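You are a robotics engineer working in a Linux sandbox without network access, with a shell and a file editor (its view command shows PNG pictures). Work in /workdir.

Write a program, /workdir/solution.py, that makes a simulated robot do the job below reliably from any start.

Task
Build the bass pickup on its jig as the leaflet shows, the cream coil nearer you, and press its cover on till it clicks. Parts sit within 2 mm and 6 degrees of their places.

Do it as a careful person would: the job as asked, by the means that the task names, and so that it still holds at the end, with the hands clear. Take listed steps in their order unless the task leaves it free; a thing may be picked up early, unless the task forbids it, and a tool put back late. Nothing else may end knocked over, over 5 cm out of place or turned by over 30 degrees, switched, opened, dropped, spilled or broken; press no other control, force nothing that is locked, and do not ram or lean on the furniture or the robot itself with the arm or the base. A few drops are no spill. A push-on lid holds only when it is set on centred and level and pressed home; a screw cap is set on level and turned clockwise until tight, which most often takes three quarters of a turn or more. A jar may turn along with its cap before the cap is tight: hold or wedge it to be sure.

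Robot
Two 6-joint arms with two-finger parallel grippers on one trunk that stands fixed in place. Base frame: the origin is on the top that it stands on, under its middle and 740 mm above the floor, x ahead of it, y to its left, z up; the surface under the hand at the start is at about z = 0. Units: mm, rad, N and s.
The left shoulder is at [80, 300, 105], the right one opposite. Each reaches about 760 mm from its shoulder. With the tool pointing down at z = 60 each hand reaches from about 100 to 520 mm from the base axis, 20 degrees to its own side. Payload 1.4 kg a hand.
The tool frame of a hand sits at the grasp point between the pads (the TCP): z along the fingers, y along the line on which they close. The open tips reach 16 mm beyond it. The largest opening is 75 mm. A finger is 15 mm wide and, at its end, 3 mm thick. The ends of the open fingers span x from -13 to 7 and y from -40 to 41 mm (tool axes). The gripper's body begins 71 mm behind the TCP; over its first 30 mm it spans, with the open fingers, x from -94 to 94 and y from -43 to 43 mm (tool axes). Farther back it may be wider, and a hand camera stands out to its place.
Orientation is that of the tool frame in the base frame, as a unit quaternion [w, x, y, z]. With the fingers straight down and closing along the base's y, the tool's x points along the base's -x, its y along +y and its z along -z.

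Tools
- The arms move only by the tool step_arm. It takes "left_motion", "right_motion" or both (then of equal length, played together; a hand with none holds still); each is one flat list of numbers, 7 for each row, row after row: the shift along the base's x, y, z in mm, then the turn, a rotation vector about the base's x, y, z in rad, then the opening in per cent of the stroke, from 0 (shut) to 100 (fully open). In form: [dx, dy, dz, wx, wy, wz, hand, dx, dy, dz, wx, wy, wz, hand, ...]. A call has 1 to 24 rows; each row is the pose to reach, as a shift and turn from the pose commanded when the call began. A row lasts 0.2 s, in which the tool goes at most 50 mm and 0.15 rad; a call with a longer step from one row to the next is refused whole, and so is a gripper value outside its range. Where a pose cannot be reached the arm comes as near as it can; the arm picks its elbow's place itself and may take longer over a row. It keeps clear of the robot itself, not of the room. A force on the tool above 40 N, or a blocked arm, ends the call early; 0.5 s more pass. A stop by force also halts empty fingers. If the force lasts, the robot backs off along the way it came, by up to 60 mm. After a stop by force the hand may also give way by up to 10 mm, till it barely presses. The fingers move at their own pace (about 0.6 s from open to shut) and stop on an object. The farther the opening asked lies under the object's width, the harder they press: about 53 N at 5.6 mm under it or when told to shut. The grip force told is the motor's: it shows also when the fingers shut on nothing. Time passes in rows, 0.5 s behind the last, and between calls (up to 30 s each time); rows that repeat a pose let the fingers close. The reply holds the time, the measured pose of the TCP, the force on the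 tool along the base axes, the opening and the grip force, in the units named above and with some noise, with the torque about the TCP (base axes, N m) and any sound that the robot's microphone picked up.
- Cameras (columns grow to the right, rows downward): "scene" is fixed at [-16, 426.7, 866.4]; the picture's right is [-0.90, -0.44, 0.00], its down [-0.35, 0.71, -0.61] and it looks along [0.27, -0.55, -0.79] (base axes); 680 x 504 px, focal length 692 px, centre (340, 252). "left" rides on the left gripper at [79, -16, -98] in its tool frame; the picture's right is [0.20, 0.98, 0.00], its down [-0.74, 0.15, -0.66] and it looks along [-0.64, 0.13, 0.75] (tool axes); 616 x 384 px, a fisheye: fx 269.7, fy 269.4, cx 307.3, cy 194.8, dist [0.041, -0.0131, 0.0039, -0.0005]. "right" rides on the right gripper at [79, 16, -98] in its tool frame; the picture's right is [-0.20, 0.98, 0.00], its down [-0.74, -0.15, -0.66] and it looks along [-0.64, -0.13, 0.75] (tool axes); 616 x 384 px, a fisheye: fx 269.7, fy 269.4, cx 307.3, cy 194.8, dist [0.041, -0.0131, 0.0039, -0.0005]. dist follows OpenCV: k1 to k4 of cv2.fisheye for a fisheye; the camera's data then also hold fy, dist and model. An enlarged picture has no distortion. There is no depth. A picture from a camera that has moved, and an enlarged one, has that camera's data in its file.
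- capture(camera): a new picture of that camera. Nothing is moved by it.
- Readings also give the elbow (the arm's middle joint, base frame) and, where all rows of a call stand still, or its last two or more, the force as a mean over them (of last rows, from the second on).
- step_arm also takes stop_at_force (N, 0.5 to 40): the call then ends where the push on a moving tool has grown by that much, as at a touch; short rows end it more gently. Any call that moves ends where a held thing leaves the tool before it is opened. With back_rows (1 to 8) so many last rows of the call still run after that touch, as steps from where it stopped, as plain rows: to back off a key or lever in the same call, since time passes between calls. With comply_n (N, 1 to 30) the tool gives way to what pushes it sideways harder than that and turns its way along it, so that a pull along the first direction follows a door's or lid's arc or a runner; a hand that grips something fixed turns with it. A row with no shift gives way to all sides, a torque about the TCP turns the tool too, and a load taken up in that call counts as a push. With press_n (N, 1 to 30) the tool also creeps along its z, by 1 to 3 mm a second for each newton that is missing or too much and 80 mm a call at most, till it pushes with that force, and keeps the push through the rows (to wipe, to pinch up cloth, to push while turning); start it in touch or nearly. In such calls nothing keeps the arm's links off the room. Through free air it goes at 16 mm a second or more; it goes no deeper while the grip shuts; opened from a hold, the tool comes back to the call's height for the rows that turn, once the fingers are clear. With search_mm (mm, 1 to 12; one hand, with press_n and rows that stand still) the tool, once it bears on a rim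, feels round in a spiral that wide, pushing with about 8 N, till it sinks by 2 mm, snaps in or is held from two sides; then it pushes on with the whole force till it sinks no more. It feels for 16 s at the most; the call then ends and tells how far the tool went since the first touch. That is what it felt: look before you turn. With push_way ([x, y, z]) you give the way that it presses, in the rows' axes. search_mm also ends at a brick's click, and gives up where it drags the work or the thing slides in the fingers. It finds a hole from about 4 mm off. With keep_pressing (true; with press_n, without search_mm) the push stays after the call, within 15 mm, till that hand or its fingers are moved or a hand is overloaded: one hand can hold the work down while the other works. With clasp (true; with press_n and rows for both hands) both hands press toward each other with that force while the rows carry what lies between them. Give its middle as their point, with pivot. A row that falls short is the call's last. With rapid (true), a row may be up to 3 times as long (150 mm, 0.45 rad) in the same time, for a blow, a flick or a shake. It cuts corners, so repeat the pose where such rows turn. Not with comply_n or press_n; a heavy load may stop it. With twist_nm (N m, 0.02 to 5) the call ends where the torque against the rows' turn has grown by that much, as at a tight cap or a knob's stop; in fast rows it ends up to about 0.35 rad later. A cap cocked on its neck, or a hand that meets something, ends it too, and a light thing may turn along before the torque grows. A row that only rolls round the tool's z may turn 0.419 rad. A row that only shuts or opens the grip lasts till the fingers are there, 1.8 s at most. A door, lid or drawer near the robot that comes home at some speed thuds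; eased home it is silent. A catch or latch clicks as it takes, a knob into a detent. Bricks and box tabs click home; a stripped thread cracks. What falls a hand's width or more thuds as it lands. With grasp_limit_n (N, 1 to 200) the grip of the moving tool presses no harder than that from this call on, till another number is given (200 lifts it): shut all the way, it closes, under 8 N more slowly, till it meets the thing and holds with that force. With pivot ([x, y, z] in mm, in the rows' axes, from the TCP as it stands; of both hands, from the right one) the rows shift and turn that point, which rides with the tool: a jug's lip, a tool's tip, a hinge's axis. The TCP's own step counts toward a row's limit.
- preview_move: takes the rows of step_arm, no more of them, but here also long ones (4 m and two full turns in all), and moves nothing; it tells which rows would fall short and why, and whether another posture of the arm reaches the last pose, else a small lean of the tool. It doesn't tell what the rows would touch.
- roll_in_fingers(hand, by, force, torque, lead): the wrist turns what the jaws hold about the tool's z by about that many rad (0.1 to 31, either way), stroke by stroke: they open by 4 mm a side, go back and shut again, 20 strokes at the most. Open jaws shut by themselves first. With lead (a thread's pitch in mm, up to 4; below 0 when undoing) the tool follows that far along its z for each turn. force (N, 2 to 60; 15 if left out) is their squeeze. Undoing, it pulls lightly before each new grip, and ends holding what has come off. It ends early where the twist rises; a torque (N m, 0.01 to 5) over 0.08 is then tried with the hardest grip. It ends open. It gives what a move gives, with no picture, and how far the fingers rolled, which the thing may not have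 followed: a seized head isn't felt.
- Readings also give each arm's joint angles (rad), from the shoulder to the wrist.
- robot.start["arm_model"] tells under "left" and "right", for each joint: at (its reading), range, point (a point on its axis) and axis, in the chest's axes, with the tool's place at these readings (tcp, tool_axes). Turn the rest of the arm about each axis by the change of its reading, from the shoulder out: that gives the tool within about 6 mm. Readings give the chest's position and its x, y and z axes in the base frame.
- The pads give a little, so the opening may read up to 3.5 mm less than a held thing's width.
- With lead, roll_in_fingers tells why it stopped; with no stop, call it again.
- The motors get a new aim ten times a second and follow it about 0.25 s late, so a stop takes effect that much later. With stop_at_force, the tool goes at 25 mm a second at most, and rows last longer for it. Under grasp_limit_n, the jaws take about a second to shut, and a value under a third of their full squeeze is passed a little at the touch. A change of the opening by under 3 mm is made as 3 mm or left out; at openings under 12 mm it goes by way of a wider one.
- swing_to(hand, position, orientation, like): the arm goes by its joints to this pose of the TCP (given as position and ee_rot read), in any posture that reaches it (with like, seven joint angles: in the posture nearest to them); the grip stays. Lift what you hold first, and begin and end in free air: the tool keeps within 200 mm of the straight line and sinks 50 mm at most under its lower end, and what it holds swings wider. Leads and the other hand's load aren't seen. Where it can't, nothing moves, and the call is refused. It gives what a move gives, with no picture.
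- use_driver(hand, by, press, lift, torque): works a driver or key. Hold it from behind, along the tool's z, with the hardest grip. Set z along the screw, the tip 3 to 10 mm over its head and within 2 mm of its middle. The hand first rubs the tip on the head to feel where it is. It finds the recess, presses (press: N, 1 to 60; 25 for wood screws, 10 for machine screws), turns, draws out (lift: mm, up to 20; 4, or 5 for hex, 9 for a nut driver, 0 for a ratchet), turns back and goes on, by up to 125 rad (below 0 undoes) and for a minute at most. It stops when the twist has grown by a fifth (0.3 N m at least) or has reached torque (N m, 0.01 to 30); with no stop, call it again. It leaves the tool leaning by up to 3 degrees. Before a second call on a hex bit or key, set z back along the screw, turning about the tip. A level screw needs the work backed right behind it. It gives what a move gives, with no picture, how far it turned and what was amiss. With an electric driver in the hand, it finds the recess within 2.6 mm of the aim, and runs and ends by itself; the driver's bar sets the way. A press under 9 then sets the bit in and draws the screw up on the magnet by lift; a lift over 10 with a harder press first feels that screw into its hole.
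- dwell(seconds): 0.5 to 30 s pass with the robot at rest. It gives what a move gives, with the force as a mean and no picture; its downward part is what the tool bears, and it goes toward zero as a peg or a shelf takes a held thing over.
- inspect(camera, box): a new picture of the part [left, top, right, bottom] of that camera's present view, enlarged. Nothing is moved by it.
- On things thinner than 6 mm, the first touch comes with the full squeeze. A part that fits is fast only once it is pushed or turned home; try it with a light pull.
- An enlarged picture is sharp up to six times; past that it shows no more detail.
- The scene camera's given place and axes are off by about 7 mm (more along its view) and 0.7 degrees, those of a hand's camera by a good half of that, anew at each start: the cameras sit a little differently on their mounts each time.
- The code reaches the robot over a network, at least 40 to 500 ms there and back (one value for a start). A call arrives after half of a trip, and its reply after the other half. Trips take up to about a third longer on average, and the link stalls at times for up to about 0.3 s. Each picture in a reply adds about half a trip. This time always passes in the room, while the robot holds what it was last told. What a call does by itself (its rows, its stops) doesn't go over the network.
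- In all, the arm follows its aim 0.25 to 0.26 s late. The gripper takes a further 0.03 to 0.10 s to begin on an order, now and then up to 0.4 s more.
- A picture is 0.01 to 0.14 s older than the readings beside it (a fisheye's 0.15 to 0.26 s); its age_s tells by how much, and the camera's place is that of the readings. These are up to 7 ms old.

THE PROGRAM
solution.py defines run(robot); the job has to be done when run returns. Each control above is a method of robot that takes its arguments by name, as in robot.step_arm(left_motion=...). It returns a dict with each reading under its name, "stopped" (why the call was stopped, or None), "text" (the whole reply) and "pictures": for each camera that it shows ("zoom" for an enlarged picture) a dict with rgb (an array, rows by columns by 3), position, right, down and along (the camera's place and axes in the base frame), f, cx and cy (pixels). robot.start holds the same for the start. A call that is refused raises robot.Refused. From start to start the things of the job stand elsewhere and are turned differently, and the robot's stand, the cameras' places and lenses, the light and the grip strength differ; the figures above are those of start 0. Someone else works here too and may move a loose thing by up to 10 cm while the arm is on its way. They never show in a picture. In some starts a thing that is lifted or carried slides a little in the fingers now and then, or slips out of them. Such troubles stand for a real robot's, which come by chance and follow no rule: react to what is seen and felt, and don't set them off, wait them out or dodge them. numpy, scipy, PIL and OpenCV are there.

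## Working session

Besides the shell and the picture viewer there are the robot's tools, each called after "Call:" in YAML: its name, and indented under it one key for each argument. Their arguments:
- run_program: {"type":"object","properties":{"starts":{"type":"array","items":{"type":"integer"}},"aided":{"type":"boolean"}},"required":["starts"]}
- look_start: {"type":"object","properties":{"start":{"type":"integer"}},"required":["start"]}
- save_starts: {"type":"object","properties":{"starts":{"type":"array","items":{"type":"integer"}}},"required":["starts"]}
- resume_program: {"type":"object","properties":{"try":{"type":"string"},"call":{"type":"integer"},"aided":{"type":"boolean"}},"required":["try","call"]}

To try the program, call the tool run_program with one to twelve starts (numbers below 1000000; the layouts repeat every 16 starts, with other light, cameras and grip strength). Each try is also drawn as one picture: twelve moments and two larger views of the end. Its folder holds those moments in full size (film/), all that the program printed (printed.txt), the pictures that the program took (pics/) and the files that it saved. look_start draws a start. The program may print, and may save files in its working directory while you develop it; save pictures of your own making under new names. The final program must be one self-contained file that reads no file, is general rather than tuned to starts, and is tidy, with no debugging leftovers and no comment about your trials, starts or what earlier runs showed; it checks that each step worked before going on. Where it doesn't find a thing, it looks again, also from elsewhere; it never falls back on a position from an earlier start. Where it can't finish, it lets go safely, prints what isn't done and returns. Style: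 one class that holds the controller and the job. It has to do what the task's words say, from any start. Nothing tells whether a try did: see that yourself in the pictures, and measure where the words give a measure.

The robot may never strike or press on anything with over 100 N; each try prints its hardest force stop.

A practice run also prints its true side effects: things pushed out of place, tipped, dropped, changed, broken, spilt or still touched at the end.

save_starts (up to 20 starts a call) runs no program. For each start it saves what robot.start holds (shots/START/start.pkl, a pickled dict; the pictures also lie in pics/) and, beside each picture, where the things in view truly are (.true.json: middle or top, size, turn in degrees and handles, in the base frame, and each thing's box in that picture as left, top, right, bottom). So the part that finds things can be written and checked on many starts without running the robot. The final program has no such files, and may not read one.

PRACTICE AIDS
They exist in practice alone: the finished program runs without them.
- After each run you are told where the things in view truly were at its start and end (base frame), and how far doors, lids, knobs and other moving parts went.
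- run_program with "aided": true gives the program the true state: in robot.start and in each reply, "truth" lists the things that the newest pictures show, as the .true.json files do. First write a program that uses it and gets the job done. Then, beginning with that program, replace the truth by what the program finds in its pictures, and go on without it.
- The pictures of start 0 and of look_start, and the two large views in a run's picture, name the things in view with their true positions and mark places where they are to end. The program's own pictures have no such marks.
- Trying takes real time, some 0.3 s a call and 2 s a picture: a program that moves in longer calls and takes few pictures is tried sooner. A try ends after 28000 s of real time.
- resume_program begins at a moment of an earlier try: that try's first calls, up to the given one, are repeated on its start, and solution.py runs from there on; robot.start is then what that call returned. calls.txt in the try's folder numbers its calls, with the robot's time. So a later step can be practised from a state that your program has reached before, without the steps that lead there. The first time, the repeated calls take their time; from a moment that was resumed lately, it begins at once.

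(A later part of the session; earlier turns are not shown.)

```bash
cd /workdir; cat dev/src/h_hand.py
```

```text
    # -------------------------------------------------------------------- handling

    def approach(self, part, seat, grasps):
        """Brings the open hand over a part; gives the hand's pose for the grasp in the part's frame."""
        for _ in range(3):
            self.rise()
            pick = self.plan_pick(part, seat, grasps)
            grip, over, self.opening = inv(pick.grasp), pick.over, pick.gap
            self.tried.append(pick.hand)
            upright = self.raised(shift(*pick.hand[:3, 3]) @ turn(heading(over @ DOWN)) @ DOWN, CRUISE)
            self.travel(upright if lies(part.pose) and upright is not None and self.route(upright) else over)
            if self.track(part, self.look(), rough=True):
                if norm(offset(self.hand, over)[3:]) > 0.2:
                    self.travel(over)
                return grip
            self.tried.pop()
        raise self.Setback(f"the {part.kind} does not stay in one place")

    def feel_top(self, part, grip):
        """Touches a part with the shut fingers, corrects its distance and tells how much higher it lay."""
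        top = apply(part.pose, (0, 0, KINDS[part.kind].top))
        sight = (self.hand @ self.mount)[:3, 3] - top
        R = (part.pose @ grip)[:3, :3]
        hand = frame(R, top - R @ [np.clip(-60 * R[2, 0], -5.6, 5.6), 0, 0.2])
        opening, self.opening = self.opening, 0
        self.glide(shift(z=4) @ hand, 2.5)
        higher = self.touch_down(2) - hand[2, 3]
        self.note("felt", higher, self.reading["right_wrist_force"])  #D
        self.glide(shift(z=7) @ self.hand, 4)
        self.set_opening(opening)
        if higher > 4.5 or top[2] + higher < KINDS[part.kind].top - 6:
            self.forget(part)
            raise self.Setback(f"the {part.kind} was not felt where it was seen")
        part.pose = shift(*sight * higher / sight[2]) @ part.pose
        return higher

    def reach_down(self, part, hand):
        """Lowers the open fingers beside a part; the joints stick and slip, so it may take several goes."""
        under, over = KINDS[part.kind].band
        self.glide(lifted(hand, 6), 6, stop_at_force=9)
        for _ in range(7):
            self.glide(hand, 4, stop_at_force=9)
            miss = self.hand[:3, 3] - hand[:3, 3]
            self.note("down", miss, self.reading["right_wrist_force"])  #D
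            if norm(miss[:2]) < 2 and -under < miss[2] < over or miss[2] > 6:
                break
            if miss[2] > 0 and self.reading["right_wrist_force"][2] > 6:
                break
        if miss[2] > over + 1.2:
            raise self.Setback(f"the fingers did not get down beside the {part.kind}")

    def pick(self, part, seat, grasps=None):
        """Takes hold of a part, with one of the given grasps or with one that suits its seat."""
        kind = KINDS[part.kind]
        grip = self.approach(part, seat, grasps)
        self.glide(lifted(part.pose @ grip, min(kind.top - kind.grip, 8) + 7), 15)
        if lies(part.pose):
            self.reach_down(part, shift(z=2) @ part.pose @ grip)
            self.touch_down(2)
            self.note("bench", self.hand[2, 3] - (part.pose @ grip)[2, 3])  #D
            part.pose = shift(z=self.hand[2, 3] + 0.35 - (part.pose @ grip)[2, 3]) @ part.pose
        else:
            view = self.look(CLOSE)
            if not self.track(part, view, rough=False):
                raise self.Setback(f"the {part.kind} has moved")
            if kind.top - kind.grip < 5 and abs(self.feel_top(part, grip)) > 2.5:
                part.pose = self.track_part(view, part, rough=False, felt=True).pose
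            self.reach_down(part, part.pose @ grip)
        self.close_on(part, span(part, inv(grip)))

    def close_on(self, part, width):
        """Shuts the fingers, which centre a part and square it up between them."""
        kind = KINDS[part.kind]
        self.set_opening(0, grasp_limit_n=kind.squeeze)
        self.note("grip", self.gap, self.reading["right_grip_force"])  #D
        if not width - 3.8 < self.gap < width + 0.7:
            self.set_opening(width + 12)
            self.forget(part)
            raise self.Setback(f"the fingers did not close on the {part.kind}")
        part.grasp = seen = inv(self.hand) @ part.pose
        if width == kind.width:
            middle = apply(seen, (0, 0, kind.grip))
            pitch = np.degrees(np.arctan2(-seen[0, 2], -seen[2, 2]))
            part.grasp = shift(middle[0], 0, middle[2]) @ DOWN @ turn(0, pitch) @ shift(z=-kind.grip)
        self.note("grasp", offset(part.grasp, seen) * [1, 1, 1, 57, 57, 57])  #D
        self.held, part.home = part, self.hand
        self.take_in(self.reading)

    def aim(self, host, local):
        """From a new picture, the pose that the held part has to reach."""
        view = self.look(WIDE if host is self.jig else CLOSE)
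        self.sight_held(view)
        drift = self.sight_build(view)
        if host is self.jig:
            return drift @ host.pose @ local
        view.camera = inv(drift) @ view.camera
        return drift @ self.fit(view, host, spread(0.25, 0.05, 0.05, 0.25), 2).pose @ local

    def line_up(self, host, local):
        """Brings the held part to just over its seat, and gives that seat."""
        part, kind = self.held, KINDS[self.held.kind]
        ends = corners(*kind.blocks[0][3:5], 0, 0)
        for look in range(4):
            seat = self.aim(host, local)
            above = part.pose[2, 3] - seat[2, 3]
            miss = np.abs(apply(shift(z=-above) @ part.pose, ends) - apply(seat, ends)).max()
            self.note("aim", offset(seat, part.pose) * [1, 1, 1, 57, 57, 57], miss)  #D
            if look == 3 or miss < 0.5 * look + (0.9 if part.kind == "pole" else 0.4) and above < kind.lead + 7:
                return seat
            self.glide(shift(z=kind.lead + 4.5) @ seat @ inv(part.grasp), 12, shake=True)

    def feel_jig(self, hand, point):
        """Gives the level at which the hand truly has a pose over the jig, where it bears with `point`.

        It is felt on the free strip of the jig's top, which the arm's errors shift alike.
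        """
        x, y, _ = apply(inv(self.jig.pose), point)
        way = apply(self.jig.pose, (x, np.copysign(39, y), JIG)) - point
        start = self.hand
        self.glide(shift(*way[:2]) @ start)
        self.glide(shift(*way) @ shift(z=6) @ hand, 12, shake=True)
        level = self.touch_down() - way[2]
        self.note("jig", level - hand[2, 3])  #D
        self.glide(shift(*way[:2]) @ start, 12)
        self.glide(start)
        return level

    def stands_at(self, level):
        """Corrects how the held part hangs in the fingers, knowing the level that it stands on."""
        part, kind = self.held, KINDS[self.held.kind]
        sight = (self.hand @ self.mount)[:3, 3] - apply(part.pose, (-kind.blocks[0][3], 0, kind.top))
        self.note("stands", level - part.pose[2, 3])  #D
        part.pose = shift(*sight * (level - part.pose[2, 3]) / sight[2]) @ part.pose
        part.grasp = inv(self.hand) @ part.pose

    def wiggle(self, host, local, radius, caught):
        """Circles and twists the held part under a light push till it drops in; gives its height over the seat."""
        part, kind = self.held, KINDS[self.held.kind]
        seat = self.line_up(host, local)
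        self.glide(shift(z=kind.lead + 1) @ seat @ inv(part.grasp), 2.5)
        if part.kind == "pole":
            self.play([self.pose_at(self.q)] * 2, press_n=4, search_mm=2 + radius, push_way=[0, 0, -1])
        else:
            flat, k = frame(self.hand[:3, :3].T), np.arange(24)
            sizes = radius * np.clip(np.minimum(k - 1, 11 - k / 2) / 4, 0, 1)
            circle = np.c_[np.cos(k), np.sin(k), np.sin(1.6 * k) / 2] * sizes[:, None]
            self.bear_down(2 + radius / 3, [flat @ shift(x, y) @ turn(yaw) @ inv(flat) for x, y, yaw in circle])
        self.note("at", offset(seat, part.pose) * [1, 1, 1, 57, 57, 57], self.reading["right_wrist_force"])  #D
        height = part.pose[2, 3] - seat[2, 3]
        if part.kind == "pole" and caught < height < kind.lead + 4:
            self.stands_at(seat[2, 3] + kind.lead)
        return height

    def tip_in(self, host, local, radius):
        """Feeds one end of a held bar into its bracket, then lowers the other while it sways."""
        part = self.held

        def posture(along, across, yaw, tip):
            return shift(along - 34, across) @ turn(yaw, -tip) @ shift(34)

        entry, moves = posture(3.5, 0, 0, 3.5), []
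        self.line_up(host, local @ entry)
        self.touch_down(2.5)
        for k in range(72):
            sway = np.sin(k * np.pi / 4)
            moves.append(posture(np.interp(k, (0, 20, 62, 69), (3.5, -4, -3, 0)),
                                 sway * (2.5 + 0.6 * radius) * np.interp(k, (26, 33), (1, 0)),
                                 sway * (0.5 + radius) * np.interp(k, (30, 34, 60, 69), (0, 1, 1, 0)),
                                 np.interp(k, (28, 34, 62), (3.5, 2, 0))))
        self.bear_down(2, [part.grasp @ inv(entry) @ move @ inv(part.grasp) for move in moves])

    def insert(self, part, host, local, caught):
        """Works the held part into its seat till it is less than `caught` above it."""
        for radius in (2, 2.5, 3.5, 2.5):
            if part.kind in BARS:
                seat = host.pose @ local
                floor = self.feel_jig(seat @ inv(part.grasp), seat[:3, 3])
                self.tip_in(host, local, radius)
                height = self.touch_down() - floor
            else:
                height = self.wiggle(host, local, radius, caught)
            self.note("HEIGHT", height, caught, self.reading["right_wrist_force"])  #D
            if height < caught:
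                return
            self.glide(shift(z=18 if part.kind in BARS else 6) @ self.hand, 5)
        raise self.Setback(f"the {part.kind} does not go into its seat")

    def place(self, part, host, local):
        """Carries the held part to its seat and lets it go there; one that slips over its seat may be in it."""
        kind = KINDS[part.kind]
        self.rise()
        self.sight_held(self.look(CLOSE))
        plan = self.plan_release(part, part.grasp, host.pose @ local)
        if not plan:
            raise self.Setback(f"the {part.kind} cannot be brought to its seat as it is held")
        _, hand, pose, lift = plan
        self.travel(shift(z=max(kind.lead + 12, CRUISE - pose[2, 3])) @ hand)
        caught = min(kind.caught, lift + 5) if part.kind == "pole" else kind.caught
        try:
            self.insert(part, host, inv(host.pose) @ pose, caught)
        except self.Setback as setback:
            if self.held or norm(self.hand[:2, 3] - hand[:2, 3]) > 10:
                raise
            self.note("SETBACK at seat", setback)  #D
            self.things.append(part)
        self.let_go(part)

    def let_go(self, part):
        self.held = None
        self.set_opening(max(span(part, part.grasp) + 6, 12.5))
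        self.glide(shift(z=22) @ self.hand, 6)

    def put_down(self, hand):
        """Lowers the held part toward this pose of the hand till it rests, and lets it go."""
        over = self.raised(hand, max(CRUISE - hand[2, 3], 20))
        self.travel(shift(z=20) @ hand if over is None else over)
        self.glide(shift(z=6) @ hand, 10, stop_at_force=9)
        self.touch_down(2)
        self.let_go(self.held)

    def set_aside(self, part, attitude, grasps):
        """Sets the held part down where there is room for these grasps."""
        spot = self.free_spot(part, attitude, [part.grasp] + grasps)
        self.note("aside", spot[:3, 3], heading(spot))  #D
        self.put_down(spot @ inv(part.grasp))
        part.pose = spot

    def make_room(self, pole, seat, anyway):
        """Moves a lying pole into the open, by its sides or its ends, unless it can be set upright from where it is."""
        pick = next(self.ranked_picks(pole, seat), None)
        if pick is None or pick.cost > 36 or anyway:
            sides = lying_grasp(90, 12)
            self.pick(pole, None, [(sides, 0), (turn(90) @ sides, 2), (shift(3) @ turn(90) @ sides, 3)])
            self.set_aside(pole, shift(z=4.75) @ turn(0, -90) @ shift(z=-12), [lying_grasp(55)])

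    def turn_over(self, spacer):
        """Rolls a held spacer that lies on its side a quarter turn, holding it by its ends."""
        first, last = (inv(shift(0, -1, 3.6) @ turn(90, -tilt) @ DOWN) for tilt in (-30, 42))
        self.set_aside(spacer, np.eye(4), [first, last])
        self.pick(spacer, None, [(first, 0)])
        spot = spacer.pose
        self.put_down(spot @ inv(last))
        spacer.pose = spot

    def press(self, part, seat, force, spots):
        """Pushes with the shut fingers on spots along a part; gives its height over the seat as felt then."""
        top = apply(seat, (0, 0, KINDS[part.kind].top))
        above = max(part.pose[2, 3] - seat[2, 3], 0)
        options = [(tilt, shift(*top) @ turn(heading(self.jig.pose) + yaw, -tilt) @ DOWN)
                   for yaw in (180, 0) for tilt in (0, 10)]
        plan = self.best_reachable(options, 20)
        if not plan:
            raise self.Setback(f"the {part.kind} cannot be reached to press it")
        self.set_opening(0)
        self.travel(shift(z=above + 20) @ plan[1])
        heights = []
        for x in spots:
            aside = shift(*x * seat[:3, 0])
            hand = aside @ plan[1]
            self.glide(shift(z=above + 20) @ hand)
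            level = self.feel_jig(hand, apply(aside, top))
            self.glide(shift(z=above + 6) @ hand, 8, shake=True)
            self.touch_down()
            self.bear_down(force, [np.eye(4)] * 12)
            self.note("press", force, offset(hand, self.hand)[:3], self.reading["right_wrist_force"])  #D
            heights.append(self.touch_down() - level)
            self.note("FELT", heights[-1])  #D
            self.glide(shift(z=20) @ self.hand, 8)
        return max(heights)

    def snap_on(self, cover, seat):
        """Presses the cover in its middle, and then toward its ends, till it clicks."""
        for spot in (0, -19, 19, 0):
            if not self.clicked:
                self.press(cover, seat, 30, [spot])

    def seat_views(self, part, seat):
        """Pictures of a part that was let go, from where the hand is and, unless it is a pole, from its side."""
        views = [self.look(CLOSE)]
        if part.kind != "pole":
            over = shift(*seat[:2, 3], max(self.hand[2, 3], CRUISE))
            sides = [over @ turn(heading(seat) + yaw) @ DOWN for yaw in (90, -90, 60, -60, 120, -120)]
            side = next((side for side in sides if self.within_reach(side) and self.route(side)), None)
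            if side is not None:
                self.travel(side)
                views.append(self.look(CLOSE))
        for view in views:
            view.camera = inv(self.sight_build(view)) @ view.camera
        return views

    def seat_error(self, part, seat):
        """Looks at a part that was let go: how well it shows, and how far it is beside and over its seat."""
        kind, views, fits = KINDS[part.kind], self.seat_views(part, seat), []
        for x, z in product((0, -2, 2) if part.kind in BARS else (0,), np.linspace(0, min(kind.lead, 12), 4)):
            part.pose = seat @ shift(x, 0, z)
            if part.kind == "pole":
                fit = self.fit(views[0], part, spread(0.25, 2, 0.3, 0.1), 4)
                part.pose, shares = fit.pose, [fit.share]
            else:
                self.locate(part, views, spread(1.5, 1.5, 1, 1.5), 4, 0.2)
                self.locate(part, views, spread(1, 1, 1, 1), 3, 0.2)
                shares = self.locate(part, views, spread(0.15, 0.15, 0.2, 0.15), 2, 0.2)
            fits.append((np.mean(shares or [0]) - 0.004 * z, part.pose))
        share, part.pose = max(fits, key=lambda fit: fit[0])
        ends = corners(*kind.blocks[0][3:5], 0, 0)
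        miss = np.abs(apply(inv(seat) @ part.pose, ends) - ends)
        self.note("SEAT", offset(seat, part.pose) * [1, 1, 1, 57, 57, 57], miss[:, :2].max(), miss[:, 2].max(), [f[0] for f in fits])  #D
        return share, miss[:, :2].max(), miss[:, 2].max()

    # --------------------------------------------------------------------- the job

    def settle(self, part, seat):
        """Makes sure that a part that was let go is home; where the picture leaves doubt, a push tells."""
        share, across, height = self.seat_error(part, seat)
        if share < 0.6 and part.kind != "pole":
            self.forget(part)
            raise self.Setback(f"the {part.kind} does not show in its seat")
        if across > 2.5:
            home = False
        elif part.kind == "cover":
            self.snap_on(part, seat)
            home = self.clicked
        elif share < 0.6 or across > 1.1 or height > 1.3:
            height = self.press(part, seat, 8, (-27, 27) if part.kind in BARS else (0,))
            if height < -1.8:
                self.forget(part)
                raise self.Setback(f"the {part.kind} is not felt in its seat")
            home = height < KINDS[part.kind].proud
            if part.kind == "pole":
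                part.pose = shift(z=height) @ seat
        else:
            home = True
        if not home:
            part.rating, part.misses = np.inf, 0
            raise self.Setback(f"the {part.kind} is not home")
        if across < 1.1 and part.kind != "pole":
            seat = shift(*part.pose[:2, 3], seat[2, 3]) @ turn(heading(part.pose))
        part.pose, part.built = seat, True

    def build(self, kind, host, local):
        """Takes a part of this kind to its place on the host, trying again after setbacks."""
        self.tried, self.clicked, seat = [], False, host.pose @ local
        for attempt in range(12):
            try:
                if self.held:
                    self.put_down(self.held.home)
                part = self.choose(kind)
                self.note("==", kind, part.pose[:3, 3], lean(part.pose), self.reading["t"])  #D
                part.misses += 1
                if lies(part.pose):
                    self.make_room(part, seat, attempt % 3 == 2)
                self.pick(part, seat)
                if kind == "spacer" and self.gap > ON_ITS_SIDE:
                    self.turn_over(part)
                    self.pick(part, seat)
                self.place(part, host, local)
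                return self.settle(part, seat)
            except self.troubles as setback:
                print(f"Trying again: {setback}.")
                self.note("SETBACK", setback, traceback.format_exc()[-500:] * (not isinstance(setback, self.Setback)))  #D
        raise self.Setback(f"the {kind} could not be put in its place")

    def prepare(self):
        """Finds the jig, calibrates the arm on it and maps the parts."""
        self.park_left_arm()
        for aside in (0, 12, -8):
            try:
                self.survey(aside)
                self.find_jig()
                self.calibrate()
                return self.find_parts()
            except self.troubles as setback:
                print(f"Looking again: {setback}.")
                self.note("SETBACK", setback, traceback.format_exc()[-500:] * (not isinstance(setback, self.Setback)))  #D
        raise self.Setback("the bench could not be surveyed")

    def withdraw(self):
        """Sets down what the hand still holds and takes the hand clear of the work."""
        if self.held:
            self.put_down(self.held.home)
        self.rise()
        self.glide(shift(z=30) @ self.hand)

    def run(self):
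        steps = list(STEPS)
        try:
            self.prepare()
            while steps:
                kind, host, local = steps[0]
                self.build(kind, self.parts(host, built=True)[0], local)
                steps.pop(0)
            print("The pickup is built and its cover has clicked home.")
        except Exception as setback:
            self.note("STOP", traceback.format_exc()[-500:])  #D
            print(f"Stopped: {setback}. Not fitted: {', '.join(kind for kind, _, _ in steps)}.")
        try:
            self.withdraw()
        except self.troubles as setback:
            print(f"The hand is not clear of the work: {setback}.")
```

```bash
cd /workdir; cat dev/src/z_dev.py dev/hook_drop.py dev/hook_plain.py dev/build.py dev/ed.py dev/sim.py dev/n.sh; cat dev/d4.py
```

```text
import sys, pickle, time, traceback, os
sys.path.insert(0, '/workdir/dev')
np.set_printoptions(precision=2, suppress=True, linewidth=200)


class Counter:
    def __init__(s, r): s.r = r; s.n = 0; s.start = r.start; s.Refused = r.Refused
    def __getattr__(s, k):
        f = getattr(s.r, k)
        def g(**kw):
            s.n += 1
            return f(**kw)
        return g


class Dev(PickupBuilder):
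    def __init__(s, robot):
        s.rec = []; s.out = open('notes.txt', 'w'); s.npic = 0
        super().__init__(Counter(robot))
    def note(s, *a):
        f = lambda x: '%.2f' % x if isinstance(x, (float, np.floating)) else str(np.round(x, 2)) if isinstance(x, (np.ndarray, list)) else str(x)
        print('%d' % s.robot.n, *map(f, a), file=s.out, flush=True)
    def odd(s, options):
        ex = [l for l in s.reading['text'].split('\n') if not l.startswith(('t:', 'left_', 'right_', 'chest', 'right joints allow', 'left joints allow'))]
        if ex or s.reading['stopped']: s.note('!!', s.reading['stopped'], ' / '.join(ex)[:400])
    def seen(s, view):
        view.n = s.robot.n
        s.rec.append(dict(n=view.n, q=view.q, gap=view.gap, camera=view.camera, f=view.f, centre=view.centre, fits=[], held=s.held.kind if s.held else None,
                          things=[(t.kind, t.pose, t.built) for t in s.things]))
    def fitted(s, view, part, fit, edges=None):
        for r in s.rec[::-1]:
            if r['n'] == view.n:
                r['fits'].append((part.kind if part else 'build', view.camera, part.pose if part else None, fit.pose, fit.share, fit.count,
                                  (edges if part is None else s.open_edges(view, part)).astype(np.float32))); break
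        if view.n == s.robot.n and VERBOSE: s.note("  fit", part.kind if part else 'build', fit.share, fit.count, *([offset(part.pose, fit.pose) * [1, 1, 1, 57, 57, 57]] if part else []))
    def save(s):
        pickle.dump(dict(rec=s.rec, errors=s.errors, mount=s.mount, jig=s.jig and s.jig.pose, start={k: v for k, v in s.robot.start.items()},
                         things=[(t.kind, t.pose, t.built) for t in s.things], wood=s.wood, borders=s.borders), open('log.pkl', 'wb'))
    @classmethod
    def resumed(cls, robot, run, call):
        import glob
        L = pickle.load(open(glob.glob('/workdir/runs/' + run.replace('_', '_start'))[0] + '/log.pkl', 'rb'))
        now = robot.start; robot.start = L['start']; s = cls(robot); s.robot.n = call
        s.errors, s.mount = L['errors'], L['mount']
        for k in ('wood',):
            if L.get(k) is not None: setattr(s, k, L[k])
        if isinstance(L.get('borders'), list): s.borders = L['borders']
        r = [r for r in L['rec'] if r['n'] <= call][-1]
        s.things = [new_thing(k, p) for k, p, _ in r['things']]
        for t, (_, _, b) in zip(s.things, r['things']): t.built = b; t.rating = 0.5
        s.jig = s.parts('jig', True)[0]; s.body = s.parts('trunk') + s.parts('shoulder')
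        if 'right_ee_rot' not in now: now = robot.dwell(seconds=0.5)
        s.take_in(now); s.opening = 0 if r['held'] else s.gap
        if r['held']:
            hand = s.pose_at(r['q'] + s.errors)
            s.held = min(s.parts(r['held']), key=lambda t: norm(t.pose[:3, 3] - hand[:3, 3]))
            s.held.grasp = inv(hand) @ s.held.pose; s.held.home = None; s.take_in(now)
        return s


RESUME = None; VERBOSE = False
exec(open('/workdir/dev/hook.py').read())


def run(robot):
    d = Hook.resumed(robot, *RESUME) if RESUME else Hook(robot)
    try:
        d.run()
    except Exception:
        print(traceback.format_exc()[-500:]); d.note(traceback.format_exc()[-600:])
    d.note('END t', d.reading['t']); d.save()
NAMES={'base plate':'plate','bar magnet':'magnet','maple spacer':'spacer','cream coil':'cream coil','black coil':'black coil','pole piece':'pole','pickup cover':'cover','pickup parts board':'mat'}
class Hook(Dev):
    """practice harness: lets parts fall during the carry to test the recovery"""
    def __init__(s,robot):
        s.fuse=None; s.true={}; s.dropped=None; s.surveys=0
        s.rng=np.random.default_rng(int('0'+''.join(c for c in os.getcwd().split('start')[-1] if c.isdigit()))+SEED)
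        s.left={k:int(s.rng.random()<p)*n for k,p,n in PLAN}
        super().__init__(robot)
    def close_on(s,part,width):
        super().close_on(part,width)
        s.fuse=None
        if s.left.get(part.kind) and (part.kind!='pole' or s.rng.random()<0.4):
            s.left[part.kind]-=1; s.fuse=int(s.rng.integers(3,14))
    def play(s,poses,**o):
        if s.held and s.fuse is not None:
            if s.fuse>=len(poses)-1 and not o: s.fuse-=len(poses)-1
            elif o: s.fuse=None
            else:
                k=s.fuse; s.fuse=None; part=s.held
                P=(poses+poses[-1:]*3)[:k+3][:24]
                rows=np.array(s.rows(s.pose_at(s.q),P)).reshape(-1,7)
                rows[min(k,22):,6]=min(100,(span(part,part.grasp)+5)/0.75)
                s.take_in(s.robot.step_arm(right_motion=rows.ravel().tolist()))
                s.note('DROP',part.kind,part.pose[:3,3],s.reading['text'].count('thud'))
                s.held=None; s.forget(part); s.dropped=part.kind; s.surveys=0; s.true={}
                raise s.Setback(f"the {part.kind} slipped out of the fingers")
        return super().play(poses,**o)
    def look(s,box=WIDE):
        r=s.robot.inspect(camera="right",box=box)
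        for t in r.get('truth',[]):
            if t['name'] in NAMES: s.true[(NAMES[t['name']],)+tuple(np.round(np.array(t['centre'][:2])/6))]=t
        view=make_view(r["pictures"]["zoom"]); view.q,view.gap=s.q,s.gap; s.set_camera(view); s.seen(view)
        return view
    def find_parts(s,thorough=False):
        super().find_parts(thorough)
        if s.dropped:
            for k,t in s.true.items():
                if k[0]==s.dropped: s.note('TRUE',k[0],np.array(t['centre']),np.array(t['foot_top_z']),t['yaw'])
            s.surveys+=1
            if s.surveys>4: raise RuntimeError('harness: too many surveys')
    def build(s,*a):
        try:
            r=super().build(*a); s.surveys=0; return r
        finally: s.save()
SEED=0
PLAN=[('plate',.5,1),('magnet',.9,2),('spacer',.8,2),('black coil',.7,1),('cream coil',.7,1),('pole',.9,2),('cover',.7,1)]
NAMES={'base plate':'plate','bar magnet':'magnet','maple spacer':'spacer','cream coil':'cream coil','black coil':'black coil','pole piece':'pole','pickup cover':'cover','pickup parts board':'mat'}
class Hook(Dev):
    def build(s,*a):
        try: return super().build(*a)
        finally: s.save()
import sys,glob,re
mode=sys.argv[1] if len(sys.argv)>1 else 'dev'
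F=sorted(glob.glob('/workdir/dev/src/[a-y]_*.py'));s=''.join(open(f).read() for f in F)
if mode=='dev': s+=open('/workdir/dev/src/z_dev.py').read().replace("exec(open('/workdir/dev/hook.py').read())",open('/workdir/dev/hook.py').read())
else: s=''.join(l for l in s.splitlines(True) if not l.rstrip().endswith('#D'))+'\n\ndef run(robot):\n    PickupBuilder(robot).run()\n'
open(sys.argv[2] if len(sys.argv)>2 else '/workdir/solution.py','w').write(s);compile(s,'solution','exec');print(mode,s.count('\n'),'lines')
import re
def rd(f): return open('/workdir/dev/src/'+f.replace('.py','')+'.py').read()
def wr(f,s): open('/workdir/dev/src/'+f.replace('.py','')+'.py','w').write(s)
def sub(f,a,b):
    s=rd(f);assert s.count(a)==1,(f,s.count(a),a);wr(f,s.replace(a,b))
def meth(f,name,new):
    """replace the method/function `name` by the text `new`"""
    s=rd(f);m=re.search(r'^( *)def %s\(.*?(?=^\1def |^\1# ---|^\1@|^ {0,3}\S|\Z)'%name if 0 else r'^( *)def %s\('%name,s,flags=re.M);assert m,name
    ind=m.group(1);e=re.compile(r'^(?= {0,%d}\S)'%len(ind),flags=re.M).search(s,s.index('\n',m.start())+1)
    end=e.start() if e else len(s);old=s[m.start():end];tail=old[len(old.rstrip('\n')):]
    wr(f,s[:m.start()]+(new.strip('\n')+tail if new.strip() else '')+s[end:])
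# offline helpers: a builder without a robot
import sys,os,subprocess,glob,json;sys.path.insert(0,'/workdir/dev')
subprocess.run(['python3','/workdir/dev/build.py','dev','/tmp/sol_dev.py'],stdout=subprocess.DEVNULL);exec(compile(open('/tmp/sol_dev.py').read(),'/tmp/sol_dev.py','exec'))
import data
os.chdir('/tmp')
class Fake:
    Refused=Exception
    def __init__(s,st): s.start=st
def offline(st):
    b=Hook(Fake(st));b.out=sys.stdout;return b
TR=pickle.load(open('/workdir/dev/truth.pkl','rb'))
def old_builder(s):
    """builder with the old survey logs, calibrated"""
    st,log=data.load(s);b=offline(st);b.note=lambda *a:None;b.fitted=lambda *a:None;b.all=[];b.fviews=[]
    for l in log:
        if l.get('kind') in('survey','cal','finger'):
            b.take_in(l['reading']);v=make_view(l['pic']);v.q,v.gap,v.n=b.q,b.gap,-1;b.set_camera(v);(b.fviews if l['kind']=='finger' else b.all).append(v)
    b.views=b.all[:9];return b
def run_builder(run):
    run=glob.glob('/workdir/runs/'+run.replace('_','_start'))[0];L=pickle.load(open(run+'/log.pkl','rb'));b=offline(L['start']);b.note=lambda *a:None;b.fitted=lambda *a:None
    F=sorted(glob.glob(f'{run}/pics/*_zoom.png'),key=lambda f:int(os.path.basename(f).split('_')[0]));b.L=L
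    def view(i):
        r=L['rec'][i];v=Record(rgb=cv2.GaussianBlur(cv2.imread(F[i])[:,:,::-1].astype(np.float32),(0,0),.6),f=r['f'],centre=r['centre'],mask=np.zeros((616,616),np.uint8),q=r['q'],gap=r['gap'],n=r['n']);b.set_camera(v);return v
    b.view=view;k=[i for i,r in enumerate(L['rec']) if r['f']>500][0];b.all=[view(i) for i in range(k)];b.fviews=[view(i) for i in range(k,k+3)];b.views=b.all[:len(SURVEY)];return b
def recal(b):
    it=iter(b.all[len(b.views):]);fv=iter(b.fviews if len(b.fviews)==3 else [b.fviews[k] for k in(4,1,0)]);n=[len(b.all)-len(b.views)]
    def look(box=WIDE):
        v=next(fv) if box==FINGERS else next(it);b.gap=v.gap;return v
    def wr(p):
        n[0]-=1;return n[0]>=0
    b.look=look;b.travel=lambda p:None;b.set_opening=lambda w:None;b.within_reach=wr;b.find_jig();b.calibrate()
    for k in('look','travel','set_opening','within_reach'): del b.__dict__[k]
    return b
def true_things(s):
    out=[]
    for t in TR[32+s%16]:
        if t['name'] in NAMES:
            k=NAMES[t['name']];c=np.array(t['centre']);P=shift(c[0],c[1],t['foot_top_z'][0])@turn(t['yaw'])
            if k=='pole' and c[2]<6: P=shift(c[0],c[1],4.75)@turn(t['yaw'],90)@shift(z=-12)
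            out.append(new_thing(k,P))
    return out
def report(b,s):
    T=true_things(s);mid=lambda t:apply(t.pose,(0,0,12 if t.kind=='pole' else 0));o=[]
    d=np.median([mid(b.parts(k)[0])-mid([t for t in T if t.kind==k][0]) for k in('magnet','cover','mat') if b.parts(k)],0)*[1,1,0]
    ok=lambda p,t:p.kind==t.kind and norm((mid(p)-mid(t)-d)[:2])<15
    for t in T:
        m=[p for p in b.things if ok(p,t)]
        if not m: o.append('MISS %s %d,%d'%(t.kind,*t.pose[:2,3]))
        elif t.kind=='pole' and abs(mid(m[0])[2]-mid(t)[2])>3: o.append('LEVEL %d,%d'%(*t.pose[:2,3],))
    o+=['false %s %d,%d,%d:%.2f'%(p.kind,*mid(p),p.rating) for p in b.things[4:] if not any(ok(p,t) for t in T)]
    print(s,s%16,*['%s %.2f'%(k[:3],min(p.rating for p in b.parts(k))) for k in('plate','cover','black coil','cream coil','magnet','spacer') if b.parts(k)],'pole',np.array([p.rating for p in b.parts('pole') if any(ok(p,t) for t in T)][-3:]),*o,flush=True)
def mapped(run,call=None):
    b=run_builder(run);L=b.L;b.errors,b.mount=L['errors'],L['mount']
    T=L['things'] if call is None else [r for r in L['rec'] if r['n']<=call][-1]['things']
    b.things=[new_thing(k,p) for k,p,_ in T]
    for t,(k,p,bu) in zip(b.things,T): t.built=bu
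    b.borders,b.wood=L.get('borders') if isinstance(L.get('borders'),list) else [],L.get('wood')
    b.jig=b.parts('jig',True)[0];b.note=print;b.set_opening=lambda *a,**k:None;b.robot.r.preview_move=lambda **k:{'text':'ok'}
    b.q=b.solve(shift(*b.jig.pose[:2,3],80)@DOWN);b.hand=b.pose_at(b.q+b.errors);return b
def surveyed(run,call):
    """the builder as it was just before find_parts at this call"""
    b=mapped(run,call);R=b.L['rec'];k=max(i for i,r in enumerate(R) if r['n']<=call)
    b.first=[b.view(i) for i in range(len(SURVEY))];b.views=[b.view(i) for i in range(k-len(SURVEY)+1,k+1)];b.note=lambda *a:None
    return b
#!/bin/bash
# brief notes of a run
grep -E "==|SETBACK|!!|aside|STOP|END|SEAT|FELT|cal |plan|HEIGHT" runs/$1/notes.txt | grep -v "force on the tool changed" | sed -E 's/\[[^]]*\]$//; s/ +/ /g' | cut -c1-${2:-150}
exec(open('/workdir/dev/sim.py').read())
import time,warnings;warnings.simplefilter('ignore')
for a in sys.argv[1:]:
    run,call,kind=a.split(':');call=int(call)
    b=surveyed(run,call);t=time.time()
    b.things=[x for x in b.things if x.built or not x.kind.startswith(kind)]
    print(a,[l.strip() for l in open(glob.glob('/workdir/runs/'+run.replace('_','_start'))[0]+'/notes.txt') if l.startswith('%d TRUE'%call)][:2])
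    for k in (kind,kind+TIPPED):
        if k not in KINDS: continue
        for p in b.search(k,b.views,(0.96,1,1.05,1.1,1.16))[:4]:
            face=apply(p.pose,KINDS[k].face)
            now,before=(np.nanmedian([colour_at(v,face) for v in V],axis=0) for V in (b.views,b.first))
            print('   ',k[-12:],p.pose[:3,3].round(),'lean %.0f rating %.2f novel %.2f'%(lean(p.pose),p.rating,norm(np.log(now/before))),(now/b.wood).mean().round(2),((now/b.wood)[1:]/(now/b.wood)[:2]))
    print('    t',round(time.time()-t))
```

```bash
cd /workdir; for f in runs/0[23]*_start*/notes.txt; do grep -H -B3 "slipped" $f | grep -v "None stops" | grep -E "slipped|left the tool" | cut -c1-220; done | grep -v "^runs/037" | head -80
```

```text
runs/025_start105/notes.txt-52 !! stopped in row 8 (right hand): the held thing left the tool; the commanded pose is now the measured one stopped in row 8 (right hand): the held thing left the tool; the commanded pose is
runs/025_start105/notes.txt:52 SETBACK the plate slipped out of the fingers
runs/025_start105/notes.txt-289 !! stopped in row 6 (right hand): the held thing left the tool; the commanded pose is now the measured one stopped in row 6 (right hand): the held thing left the tool; the commanded pose i
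runs/025_start105/notes.txt:290 SETBACK the pole slipped out of the fingers
runs/025_start127/notes.txt-80 !! stopped in row 6 (right hand): the held thing left the tool; the commanded pose is now the measured one stopped in row 6 (right hand): the held thing left the tool; the commanded pose is
runs/025_start127/notes.txt:80 SETBACK the magnet slipped out of the fingers
runs/025_start127/notes.txt-123 !! stopped in row 3 (right hand): the held thing left the tool; the commanded pose is now the measured one stopped in row 3 (right hand): the held thing left the tool; the commanded pose i
runs/025_start127/notes.txt:128 SETBACK the magnet slipped out of the fingers
runs/027_start135/notes.txt-97 !! stopped in row 4 (right hand): the held thing left the tool; the commanded pose is now the measured one stopped in row 4 (right hand): the held thing left the tool; the commanded pose is
runs/027_start135/notes.txt:97 SETBACK at seat the magnet slipped out of the fingers
runs/027_start135/notes.txt-366 !! stopped in row 5 (right hand): the held thing left the tool; the commanded pose is now the measured one stopped in row 5 (right hand): the held thing left the tool; the commanded pose i
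runs/027_start135/notes.txt:366 SETBACK the cream coil slipped out of the fingers 
runs/027_start140/notes.txt-58 !! stopped in row 5 (right hand): the held thing left the tool; the commanded pose is now the measured one stopped in row 5 (right hand): the held thing left the tool; the commanded pose is
runs/027_start140/notes.txt:58 SETBACK the plate slipped out of the fingers 
runs/027_start143/notes.txt-88 !! stopped in row 4 (right hand): the held thing left the tool; the commanded pose is now the measured one stopped in row 4 (right hand): the held thing left the tool; the commanded pose is
runs/027_start143/notes.txt:88 SETBACK the magnet slipped out of the fingers 
runs/027_start143/notes.txt-181 !! stopped in row 5 (right hand): the held thing left the tool; the commanded pose is now the measured one stopped in row 5 (right hand): the held thing left the tool; the commanded pose i
runs/027_start143/notes.txt:181 SETBACK the magnet slipped out of the fingers 
runs/030_start159/notes.txt-462 !! stopped in row 7 (right hand): the held thing left the tool; the commanded pose is now the measured one stopped in row 7 (right hand): the held thing left the tool; the commanded pose i
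runs/030_start159/notes.txt:462 SETBACK the pole slipped out of the fingers 
runs/035_start181/notes.txt-61 !! stopped in row 9 (right hand): the held thing left the tool; the commanded pose is now the measured one stopped in row 9 (right hand): the held thing left the tool; the commanded pose is
runs/035_start181/notes.txt:61 SETBACK the plate slipped out of the fingers 
runs/035_start181/notes.txt-573 !! stopped in row 6 (right hand): the held thing left the tool; the commanded pose is now the measured one stopped in row 6 (right hand): the held thing left the tool; the commanded pose i
runs/035_start181/notes.txt:573 SETBACK the cover slipped out of the fingers 
runs/036_start184/notes.txt-62 !! stopped in row 5 (right hand): the held thing left the tool; the commanded pose is now the measured one stopped in row 5 (right hand): the held thing left the tool; the commanded pose is
runs/036_start184/notes.txt:62 SETBACK the plate slipped out of the fingers 
runs/036_start187/notes.txt-58 !! stopped in row 3 (right hand): the held thing left the tool; the commanded pose is now the measured one stopped in row 3 (right hand): the held thing left the tool; the commanded pose is
runs/036_start187/notes.txt:58 SETBACK the plate slipped out of the fingers 
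runs/036_start187/notes.txt:138 SETBACK at seat the plate slipped out of the fingers
runs/036_start190/notes.txt-264 !! stopped in row 5 (right hand): the held thing left the tool; the commanded pose is now the measured one stopped in row 5 (right hand): the held thing left the tool; the commanded pose i
runs/036_start190/notes.txt:264 SETBACK the black coil slipped out of the fingers 
```

```bash
cd /workdir; ls runs | wc -l; ls runs | tail -30; du -sh runs; df -h /workdir | tail -1; diff dev/src/g_job.py dev/src_v21/g_job.py
```

```text
95
030_start137
030_start156
030_start159
031_start159
032_start159
033_start170
033_start175
034_start175
035_start176
035_start179
035_start181
035_start183
035_start189
035_start191
036_start177
036_start178
036_start180
036_start182
036_start184
036_start185
036_start186
036_start187
036_start188
036_start190
037_start32
037_start33
037_start38
037_start40
037_start42
037_start45
5.8G	runs
/dev/vda        252G  7.6G   74G  10% /
17c17
<             for tilt, (along, cost) in product(TILTS, kind.holds):
---
>             for tilt, along in product(TILTS, range(-27, 28, 9)):
19c19
<                 yield inv(shift(along, 0, kind.grip + dip) @ turn(0, -tilt) @ DOWN), cost
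---
>                 yield inv(shift(along, 0, kind.grip + dip) @ turn(0, -tilt) @ DOWN), (along / kind.leeway) ** 2
```

```bash
cd /workdir; head -c 1500 runs/036_start190/calls.txt; echo; sed -n '255,268p' runs/036_start190/calls.txt | cut -c1-260; grep -E "^26[0-9] " runs/036_start190/notes.txt | cut -c1-200
```

```text
1 1.8 s step_arm
2 3.1 s step_arm
3 6.6 s step_arm
4 6.6 s inspect
5 10.1 s step_arm
6 10.2 s inspect
7 12.1 s step_arm
8 12.2 s inspect
9 14.0 s step_arm
10 14.1 s inspect
11 15.6 s step_arm
12 15.7 s inspect
13 17.5 s step_arm
14 17.6 s inspect
15 22.4 s step_arm
16 22.5 s inspect
17 26.4 s step_arm
18 26.5 s inspect
19 29.1 s step_arm
20 29.2 s inspect
21 32.5 s step_arm
22 32.5 s inspect
23 34.4 s step_arm
24 34.5 s inspect
25 38.0 s step_arm
26 38.0 s inspect
27 42.7 s step_arm
28 42.8 s inspect
29 44.9 s step_arm
30 45.0 s inspect
31 47.3 s step_arm
32 47.3 s inspect
33 49.6 s step_arm
34 49.7 s inspect
35 51.8 s step_arm
36 51.9 s inspect
37 52.1 s preview_move
38 55.9 s step_arm
39 55.9 s inspect
40 57.4 s step_arm
41 57.4 s inspect
42 59.0 s step_arm
43 59.1 s inspect
44 60.3 s step_arm
45 60.4 s inspect
46 88.9 s step_arm
47 89.2 s preview_move
48 89.4 s preview_move
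49 94.6 s step_arm
50 94.7 s inspect
51 96.2 s step_arm
52 96.2 s inspect
53 97.7 s step_arm
54 99.9 s step_arm
55 102.1 s step_arm
56 103.3 s step_arm
57 104.7 s step_arm
58 105.9 s step_arm
59 107.1 s step_arm
60 108.1 s step_arm
61 109.3 s step_arm
62 110.9 s step_arm
63 110.9 s inspect
64 111.9 s preview_move
65 115.1 s step_arm
66 115.2 s inspect
67 118.2 s step_arm
68 118.3 s inspect
69 121.0 s step_arm
70 121.1 s inspect
71 122.3 s step_arm
72 127.8 s step_arm
73 129.3 s step_arm
74 130.9 s step_arm
75 131.0 s inspect
76 132.4 s step_arm
77 135.9 s step_arm
78 136.0 s inspect
79 140.6 s step_arm

255 476.0 s preview_move
256 476.2 s preview_move
257 477.8 s step_arm
258 477.9 s inspect
259 479.2 s step_arm
260 479.3 s inspect
261 480.8 s step_arm
262 482.0 s step_arm
263 484.1 s step_arm
264 486.0 s step_arm
265 487.0 s step_arm
266 490.9 s step_arm
267 490.9 s inspect
268 494.5 s step_arm
260 track 0.97 0.12 2.86
262 down [-0.99 -0.49 -1.02] [-0.6 -1.5 -0.5]
263 grip 20.70 30.30
263 grasp [ 0.   -0.41  0.   -0.23 -0.   -0.24]
264 !! stopped in row 5 (right hand): the held thing left the tool; the commanded pose is now the measured one stopped in row 5 (right hand): the held thing left the tool; the commanded pose is now th
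264 SETBACK the black coil slipped out of the fingers 
```

```bash
cd /workdir; for a in 025_start105:52 025_start105:289 025_start127:80 025_start127:123 027_start135:97 027_start135:366 027_start140:58 027_start143:88 027_start143:181 030_start159:462 035_start181:61 035_start181:573 036_start184:62 036_start187:58 036_start187:138 036_start190:264; do r=${a%:*}; c=${a#*:}; echo "--- $a"; awk -v c=$c '$1>=c-12 && $1<=c+45' runs/$r/notes.txt | grep -E " (grip|==|SETBACK|found|poles) " | grep -vE "found (cover|spacer|cream|black)" | cut -c1-130 | head -8; done
```

```text
--- 025_start105:52
42 found plate [179.34  64.73  15.82   0.61] [164.04  69.54  15.48   0.12]
42 found magnet [376.67  37.42  15.13   0.56] [ 577.84 -362.2    16.68    0.21]
42 poles 338,-20,12:0.60 207,-227,12:0.59 248,-230,12:0.56 217,-65,12:0.56 302,-185,12:0.56 364,-308,12:0.54 509,68,12:0.45 493,-2
42 == plate [179.34  64.73  15.82] 0.73 64.50
49 grip 53.00 40.10
52 SETBACK the plate slipped out of the fingers
75 found plate [204.     0.67  18.59   0.61] [ 506.13 -126.5    11.22    0.08]
75 found magnet [376.88  37.46  14.63   0.57] [377.67  14.94  14.35   0.15]
--- 025_start105:289
278 == pole [337.  -19.8   0. ] 0.00 541.60
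287 grip 8.20 41.40
290 SETBACK the pole slipped out of the fingers
290 == pole [217.  -65.8   0. ] 0.00 559.80
292 SETBACK the pole is not where it was seen
292 == pole [ 365.  -307.8    0. ] 0.00 565.30
300 grip 8.20 39.30
328 == pole [ 302.  -185.8    0. ] 0.00 651.10
--- 025_start127:80
77 grip 11.00 29.60
80 SETBACK the magnet slipped out of the fingers
104 found magnet [ 164.69 -131.34   21.95    0.8 ] [ 165.35 -145.27   20.25    0.43]
104 poles 14,-149,12:0.59 422,-84,12:0.58 106,-240,12:0.56 -21,-149,12:0.55 252,-253,20:0.49 305,-173,20:0.49 343,-361,12:0.48 336
104 == magnet [ 164.69 -131.34   21.95] 1.28 181.80
119 grip 11.30 28.10
--- 025_start127:123
119 grip 11.30 28.10
128 SETBACK the magnet slipped out of the fingers
152 found magnet [ 195.96 -142.62   20.09    0.65] [ 578.8  -416.39   13.7     0.37]
152 poles 422,-84,12:0.59 14,-149,12:0.57 106,-240,12:0.55 -21,-148,12:0.54 252,-253,20:0.47 344,-361,12:0.46 305,-173,20:0.45 336
152 == magnet [ 195.96 -142.62   20.09] 1.85 279.40
166 grip 11.00 28.80
--- 027_start135:97
85 grip 11.00 30.80
97 SETBACK at seat the magnet slipped out of the fingers
100 SETBACK the magnet does not show in its seat 
124 found magnet [ 259.76 -122.59   19.32    0.74] [ 260.97 -108.37   13.66    0.36]
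124 poles 179,-100,12:0.72 436,-342,4:0.59 151,-63,12:0.56 311,-265,12:0.55 441,-367,12:0.55 360,-131,20:0.49 375,-160,20:0.40 359
124 == magnet [ 259.76 -122.59   19.32] 2.07 224.60
137 grip 11.00 29.10
--- 027_start135:366
365 grip 20.50 31.90
366 SETBACK the cream coil slipped out of the fingers 
389 poles 179,-100,12:0.68 436,-342,4:0.58 311,-264,12:0.54 441,-366,12:0.54 151,-63,12:0.54 360,-131,20:0.48 359,-252,20:0.40 376
389 == cream coil [ 70.09 -83.9    3.87] 1.51 784.60
404 grip 20.50 31.50
--- 027_start140:58
57 grip 53.10 40.70
58 SETBACK the plate slipped out of the fingers 
82 found plate [ 458.29 -234.09    1.92    0.62] [195.8  -55.95  14.65   0.1 ]
82 found magnet [330.41  36.25  13.84   0.7 ] [ 505.37 -361.44   19.62    0.26]
82 poles 276,-287,12:0.63 170,-261,12:0.61 231,65,12:0.59 473,15,12:0.54 155,-185,12:0.54 314,-212,20:0.48 294,90,4:0.47 393,31,20
82 == plate [ 458.29 -234.09    1.92] 8.90 137.70
96 grip 53.10 42.80
--- 027_start143:88
85 grip 10.90 30.40
88 SETBACK the magnet slipped out of the fingers 
112 found magnet [227.28 -55.    17.23   0.32] [247.49 -40.85  21.88   0.29]
112 poles 14,-149,12:0.63 -21,-148,12:0.59 106,-240,12:0.56 422,-84,12:0.56 252,-254,20:0.48 343,-362,12:0.47 305,-172,20:0.43 441
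112 == magnet [227.28 -55.    17.23] 0.99 181.90
126 SETBACK the fingers did not get down beside the magnet 
--- 027_start143:181
178 grip 11.20 32.50
181 SETBACK the magnet slipped out of the fingers 
205 found magnet [ 176.67 -126.53   14.01    0.51] [ 177.26 -117.51   12.44    0.36]
205 poles 14,-149,12:0.59 -21,-148,12:0.57 422,-85,12:0.53 106,-240,12:0.53 252,-253,20:0.49 343,-362,12:0.45 305,-172,20:0.44 336
205 == magnet [ 176.67 -126.53   14.01] 0.62 353.40
221 grip 10.90 30.40
--- 030_start159:462
451 == pole [ 305. -172.    8.] 0.00 771.50
458 grip 8.30 44.30
462 SETBACK the pole slipped out of the fingers 
462 == pole [ 252. -253.    8.] 0.00 790.30
469 grip 8.00 41.00
481 == pole [337. -83.   8.] 0.00 841.20
488 grip 8.00 43.90
502 == pole [ 107. -241.    0.] 0.00 891.90
--- 035_start181:61
57 grip 52.90 49.50
61 SETBACK the plate slipped out of the fingers 
87 found plate [338.57 -63.84   0.47   0.71] [ 223.25 -157.39   17.97    0.07]
87 found magnet [387.26  -0.11  14.21   0.62] [ 203.44 -134.22   14.62    0.16]
87 poles 191,-40,12:0.57 233,-236,12:0.54 355,-375,12:0.53 271,-280,12:0.51 275,-332,12:0.51 129,-12,12:0.47 269,-19,4:0.43 401,-1
87 == plate [338.57 -63.84   0.47] 0.08 160.90
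98 SETBACK the fingers did not get down beside the plate 
98 == plate [337.62 -63.07  -0.07] 0.34 203.00
--- 035_start181:573
562 == cover [ 179.67 -327.69    0.74] 0.27 1185.10
572 grip 51.40 24.60
573 SETBACK the cover slipped out of the fingers 
598 poles 533,199,12:0.24 98,-400,4:0.23 223,119,12:0.18 -115,-139,12:0.16 -42,60,12:0.16 -56,-323,4:0.16 -103,-158,12:0.15 527,-2
598 == cover [ 193.38 -348.89    0.22] 1.03 1238.20
608 grip 51.40 24.60
--- 036_start184:62
59 grip 53.10 40.60
62 SETBACK the plate slipped out of the fingers 
88 found plate [235.59 -53.58  16.55   0.61] [237.56 -63.31  16.96   0.18]
88 found magnet [390.41 -21.91  14.55   0.69] [ 224.75 -141.48   15.68    0.27]
88 poles 188,-146,12:0.69 259,-274,12:0.64 147,-213,12:0.60 338,-252,12:0.58 504,-29,12:0.56 510,-88,12:0.52 498,64,12:0.51 516,-3
88 == plate [235.59 -53.58  16.55] 14.23 189.40
100 grip 53.10 40.60
--- 036_start187:58
57 grip 53.00 41.40
58 SETBACK the plate slipped out of the fingers 
85 found plate [463.18 -56.89  -0.64   0.21] [ 279.42 -170.99   15.98    0.09]
85 found magnet [349.74 -59.66  14.92   0.61] [ 203.3  -182.06   15.5     0.26]
85 poles 182,-166,12:0.69 261,-75,12:0.65 243,-310,12:0.62 413,-432,12:0.59 361,-338,20:0.57 496,-360,12:0.52 499,-244,12:0.46 459
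--- 036_start187:138
138 SETBACK at seat the plate slipped out of the fingers
144 == magnet [349.19 -59.92  15.35] 0.93 340.90
157 grip 11.10 30.40
--- 036_start190:264
253 == black coil [ 84.06 -59.34   2.25] 0.44 471.10
263 grip 20.70 30.30
264 SETBACK the black coil slipped out of the fingers 
289 poles 224,-244,12:0.68 126,-112,12:0.63 155,-268,12:0.55 159,-10,12:0.55 466,-139,12:0.50 375,25,20:0.45 401,-278,20:0.45 300,
289 == black coil [115.86 -56.12   2.04] 0.39 522.60
299 grip 20.70 33.60
```

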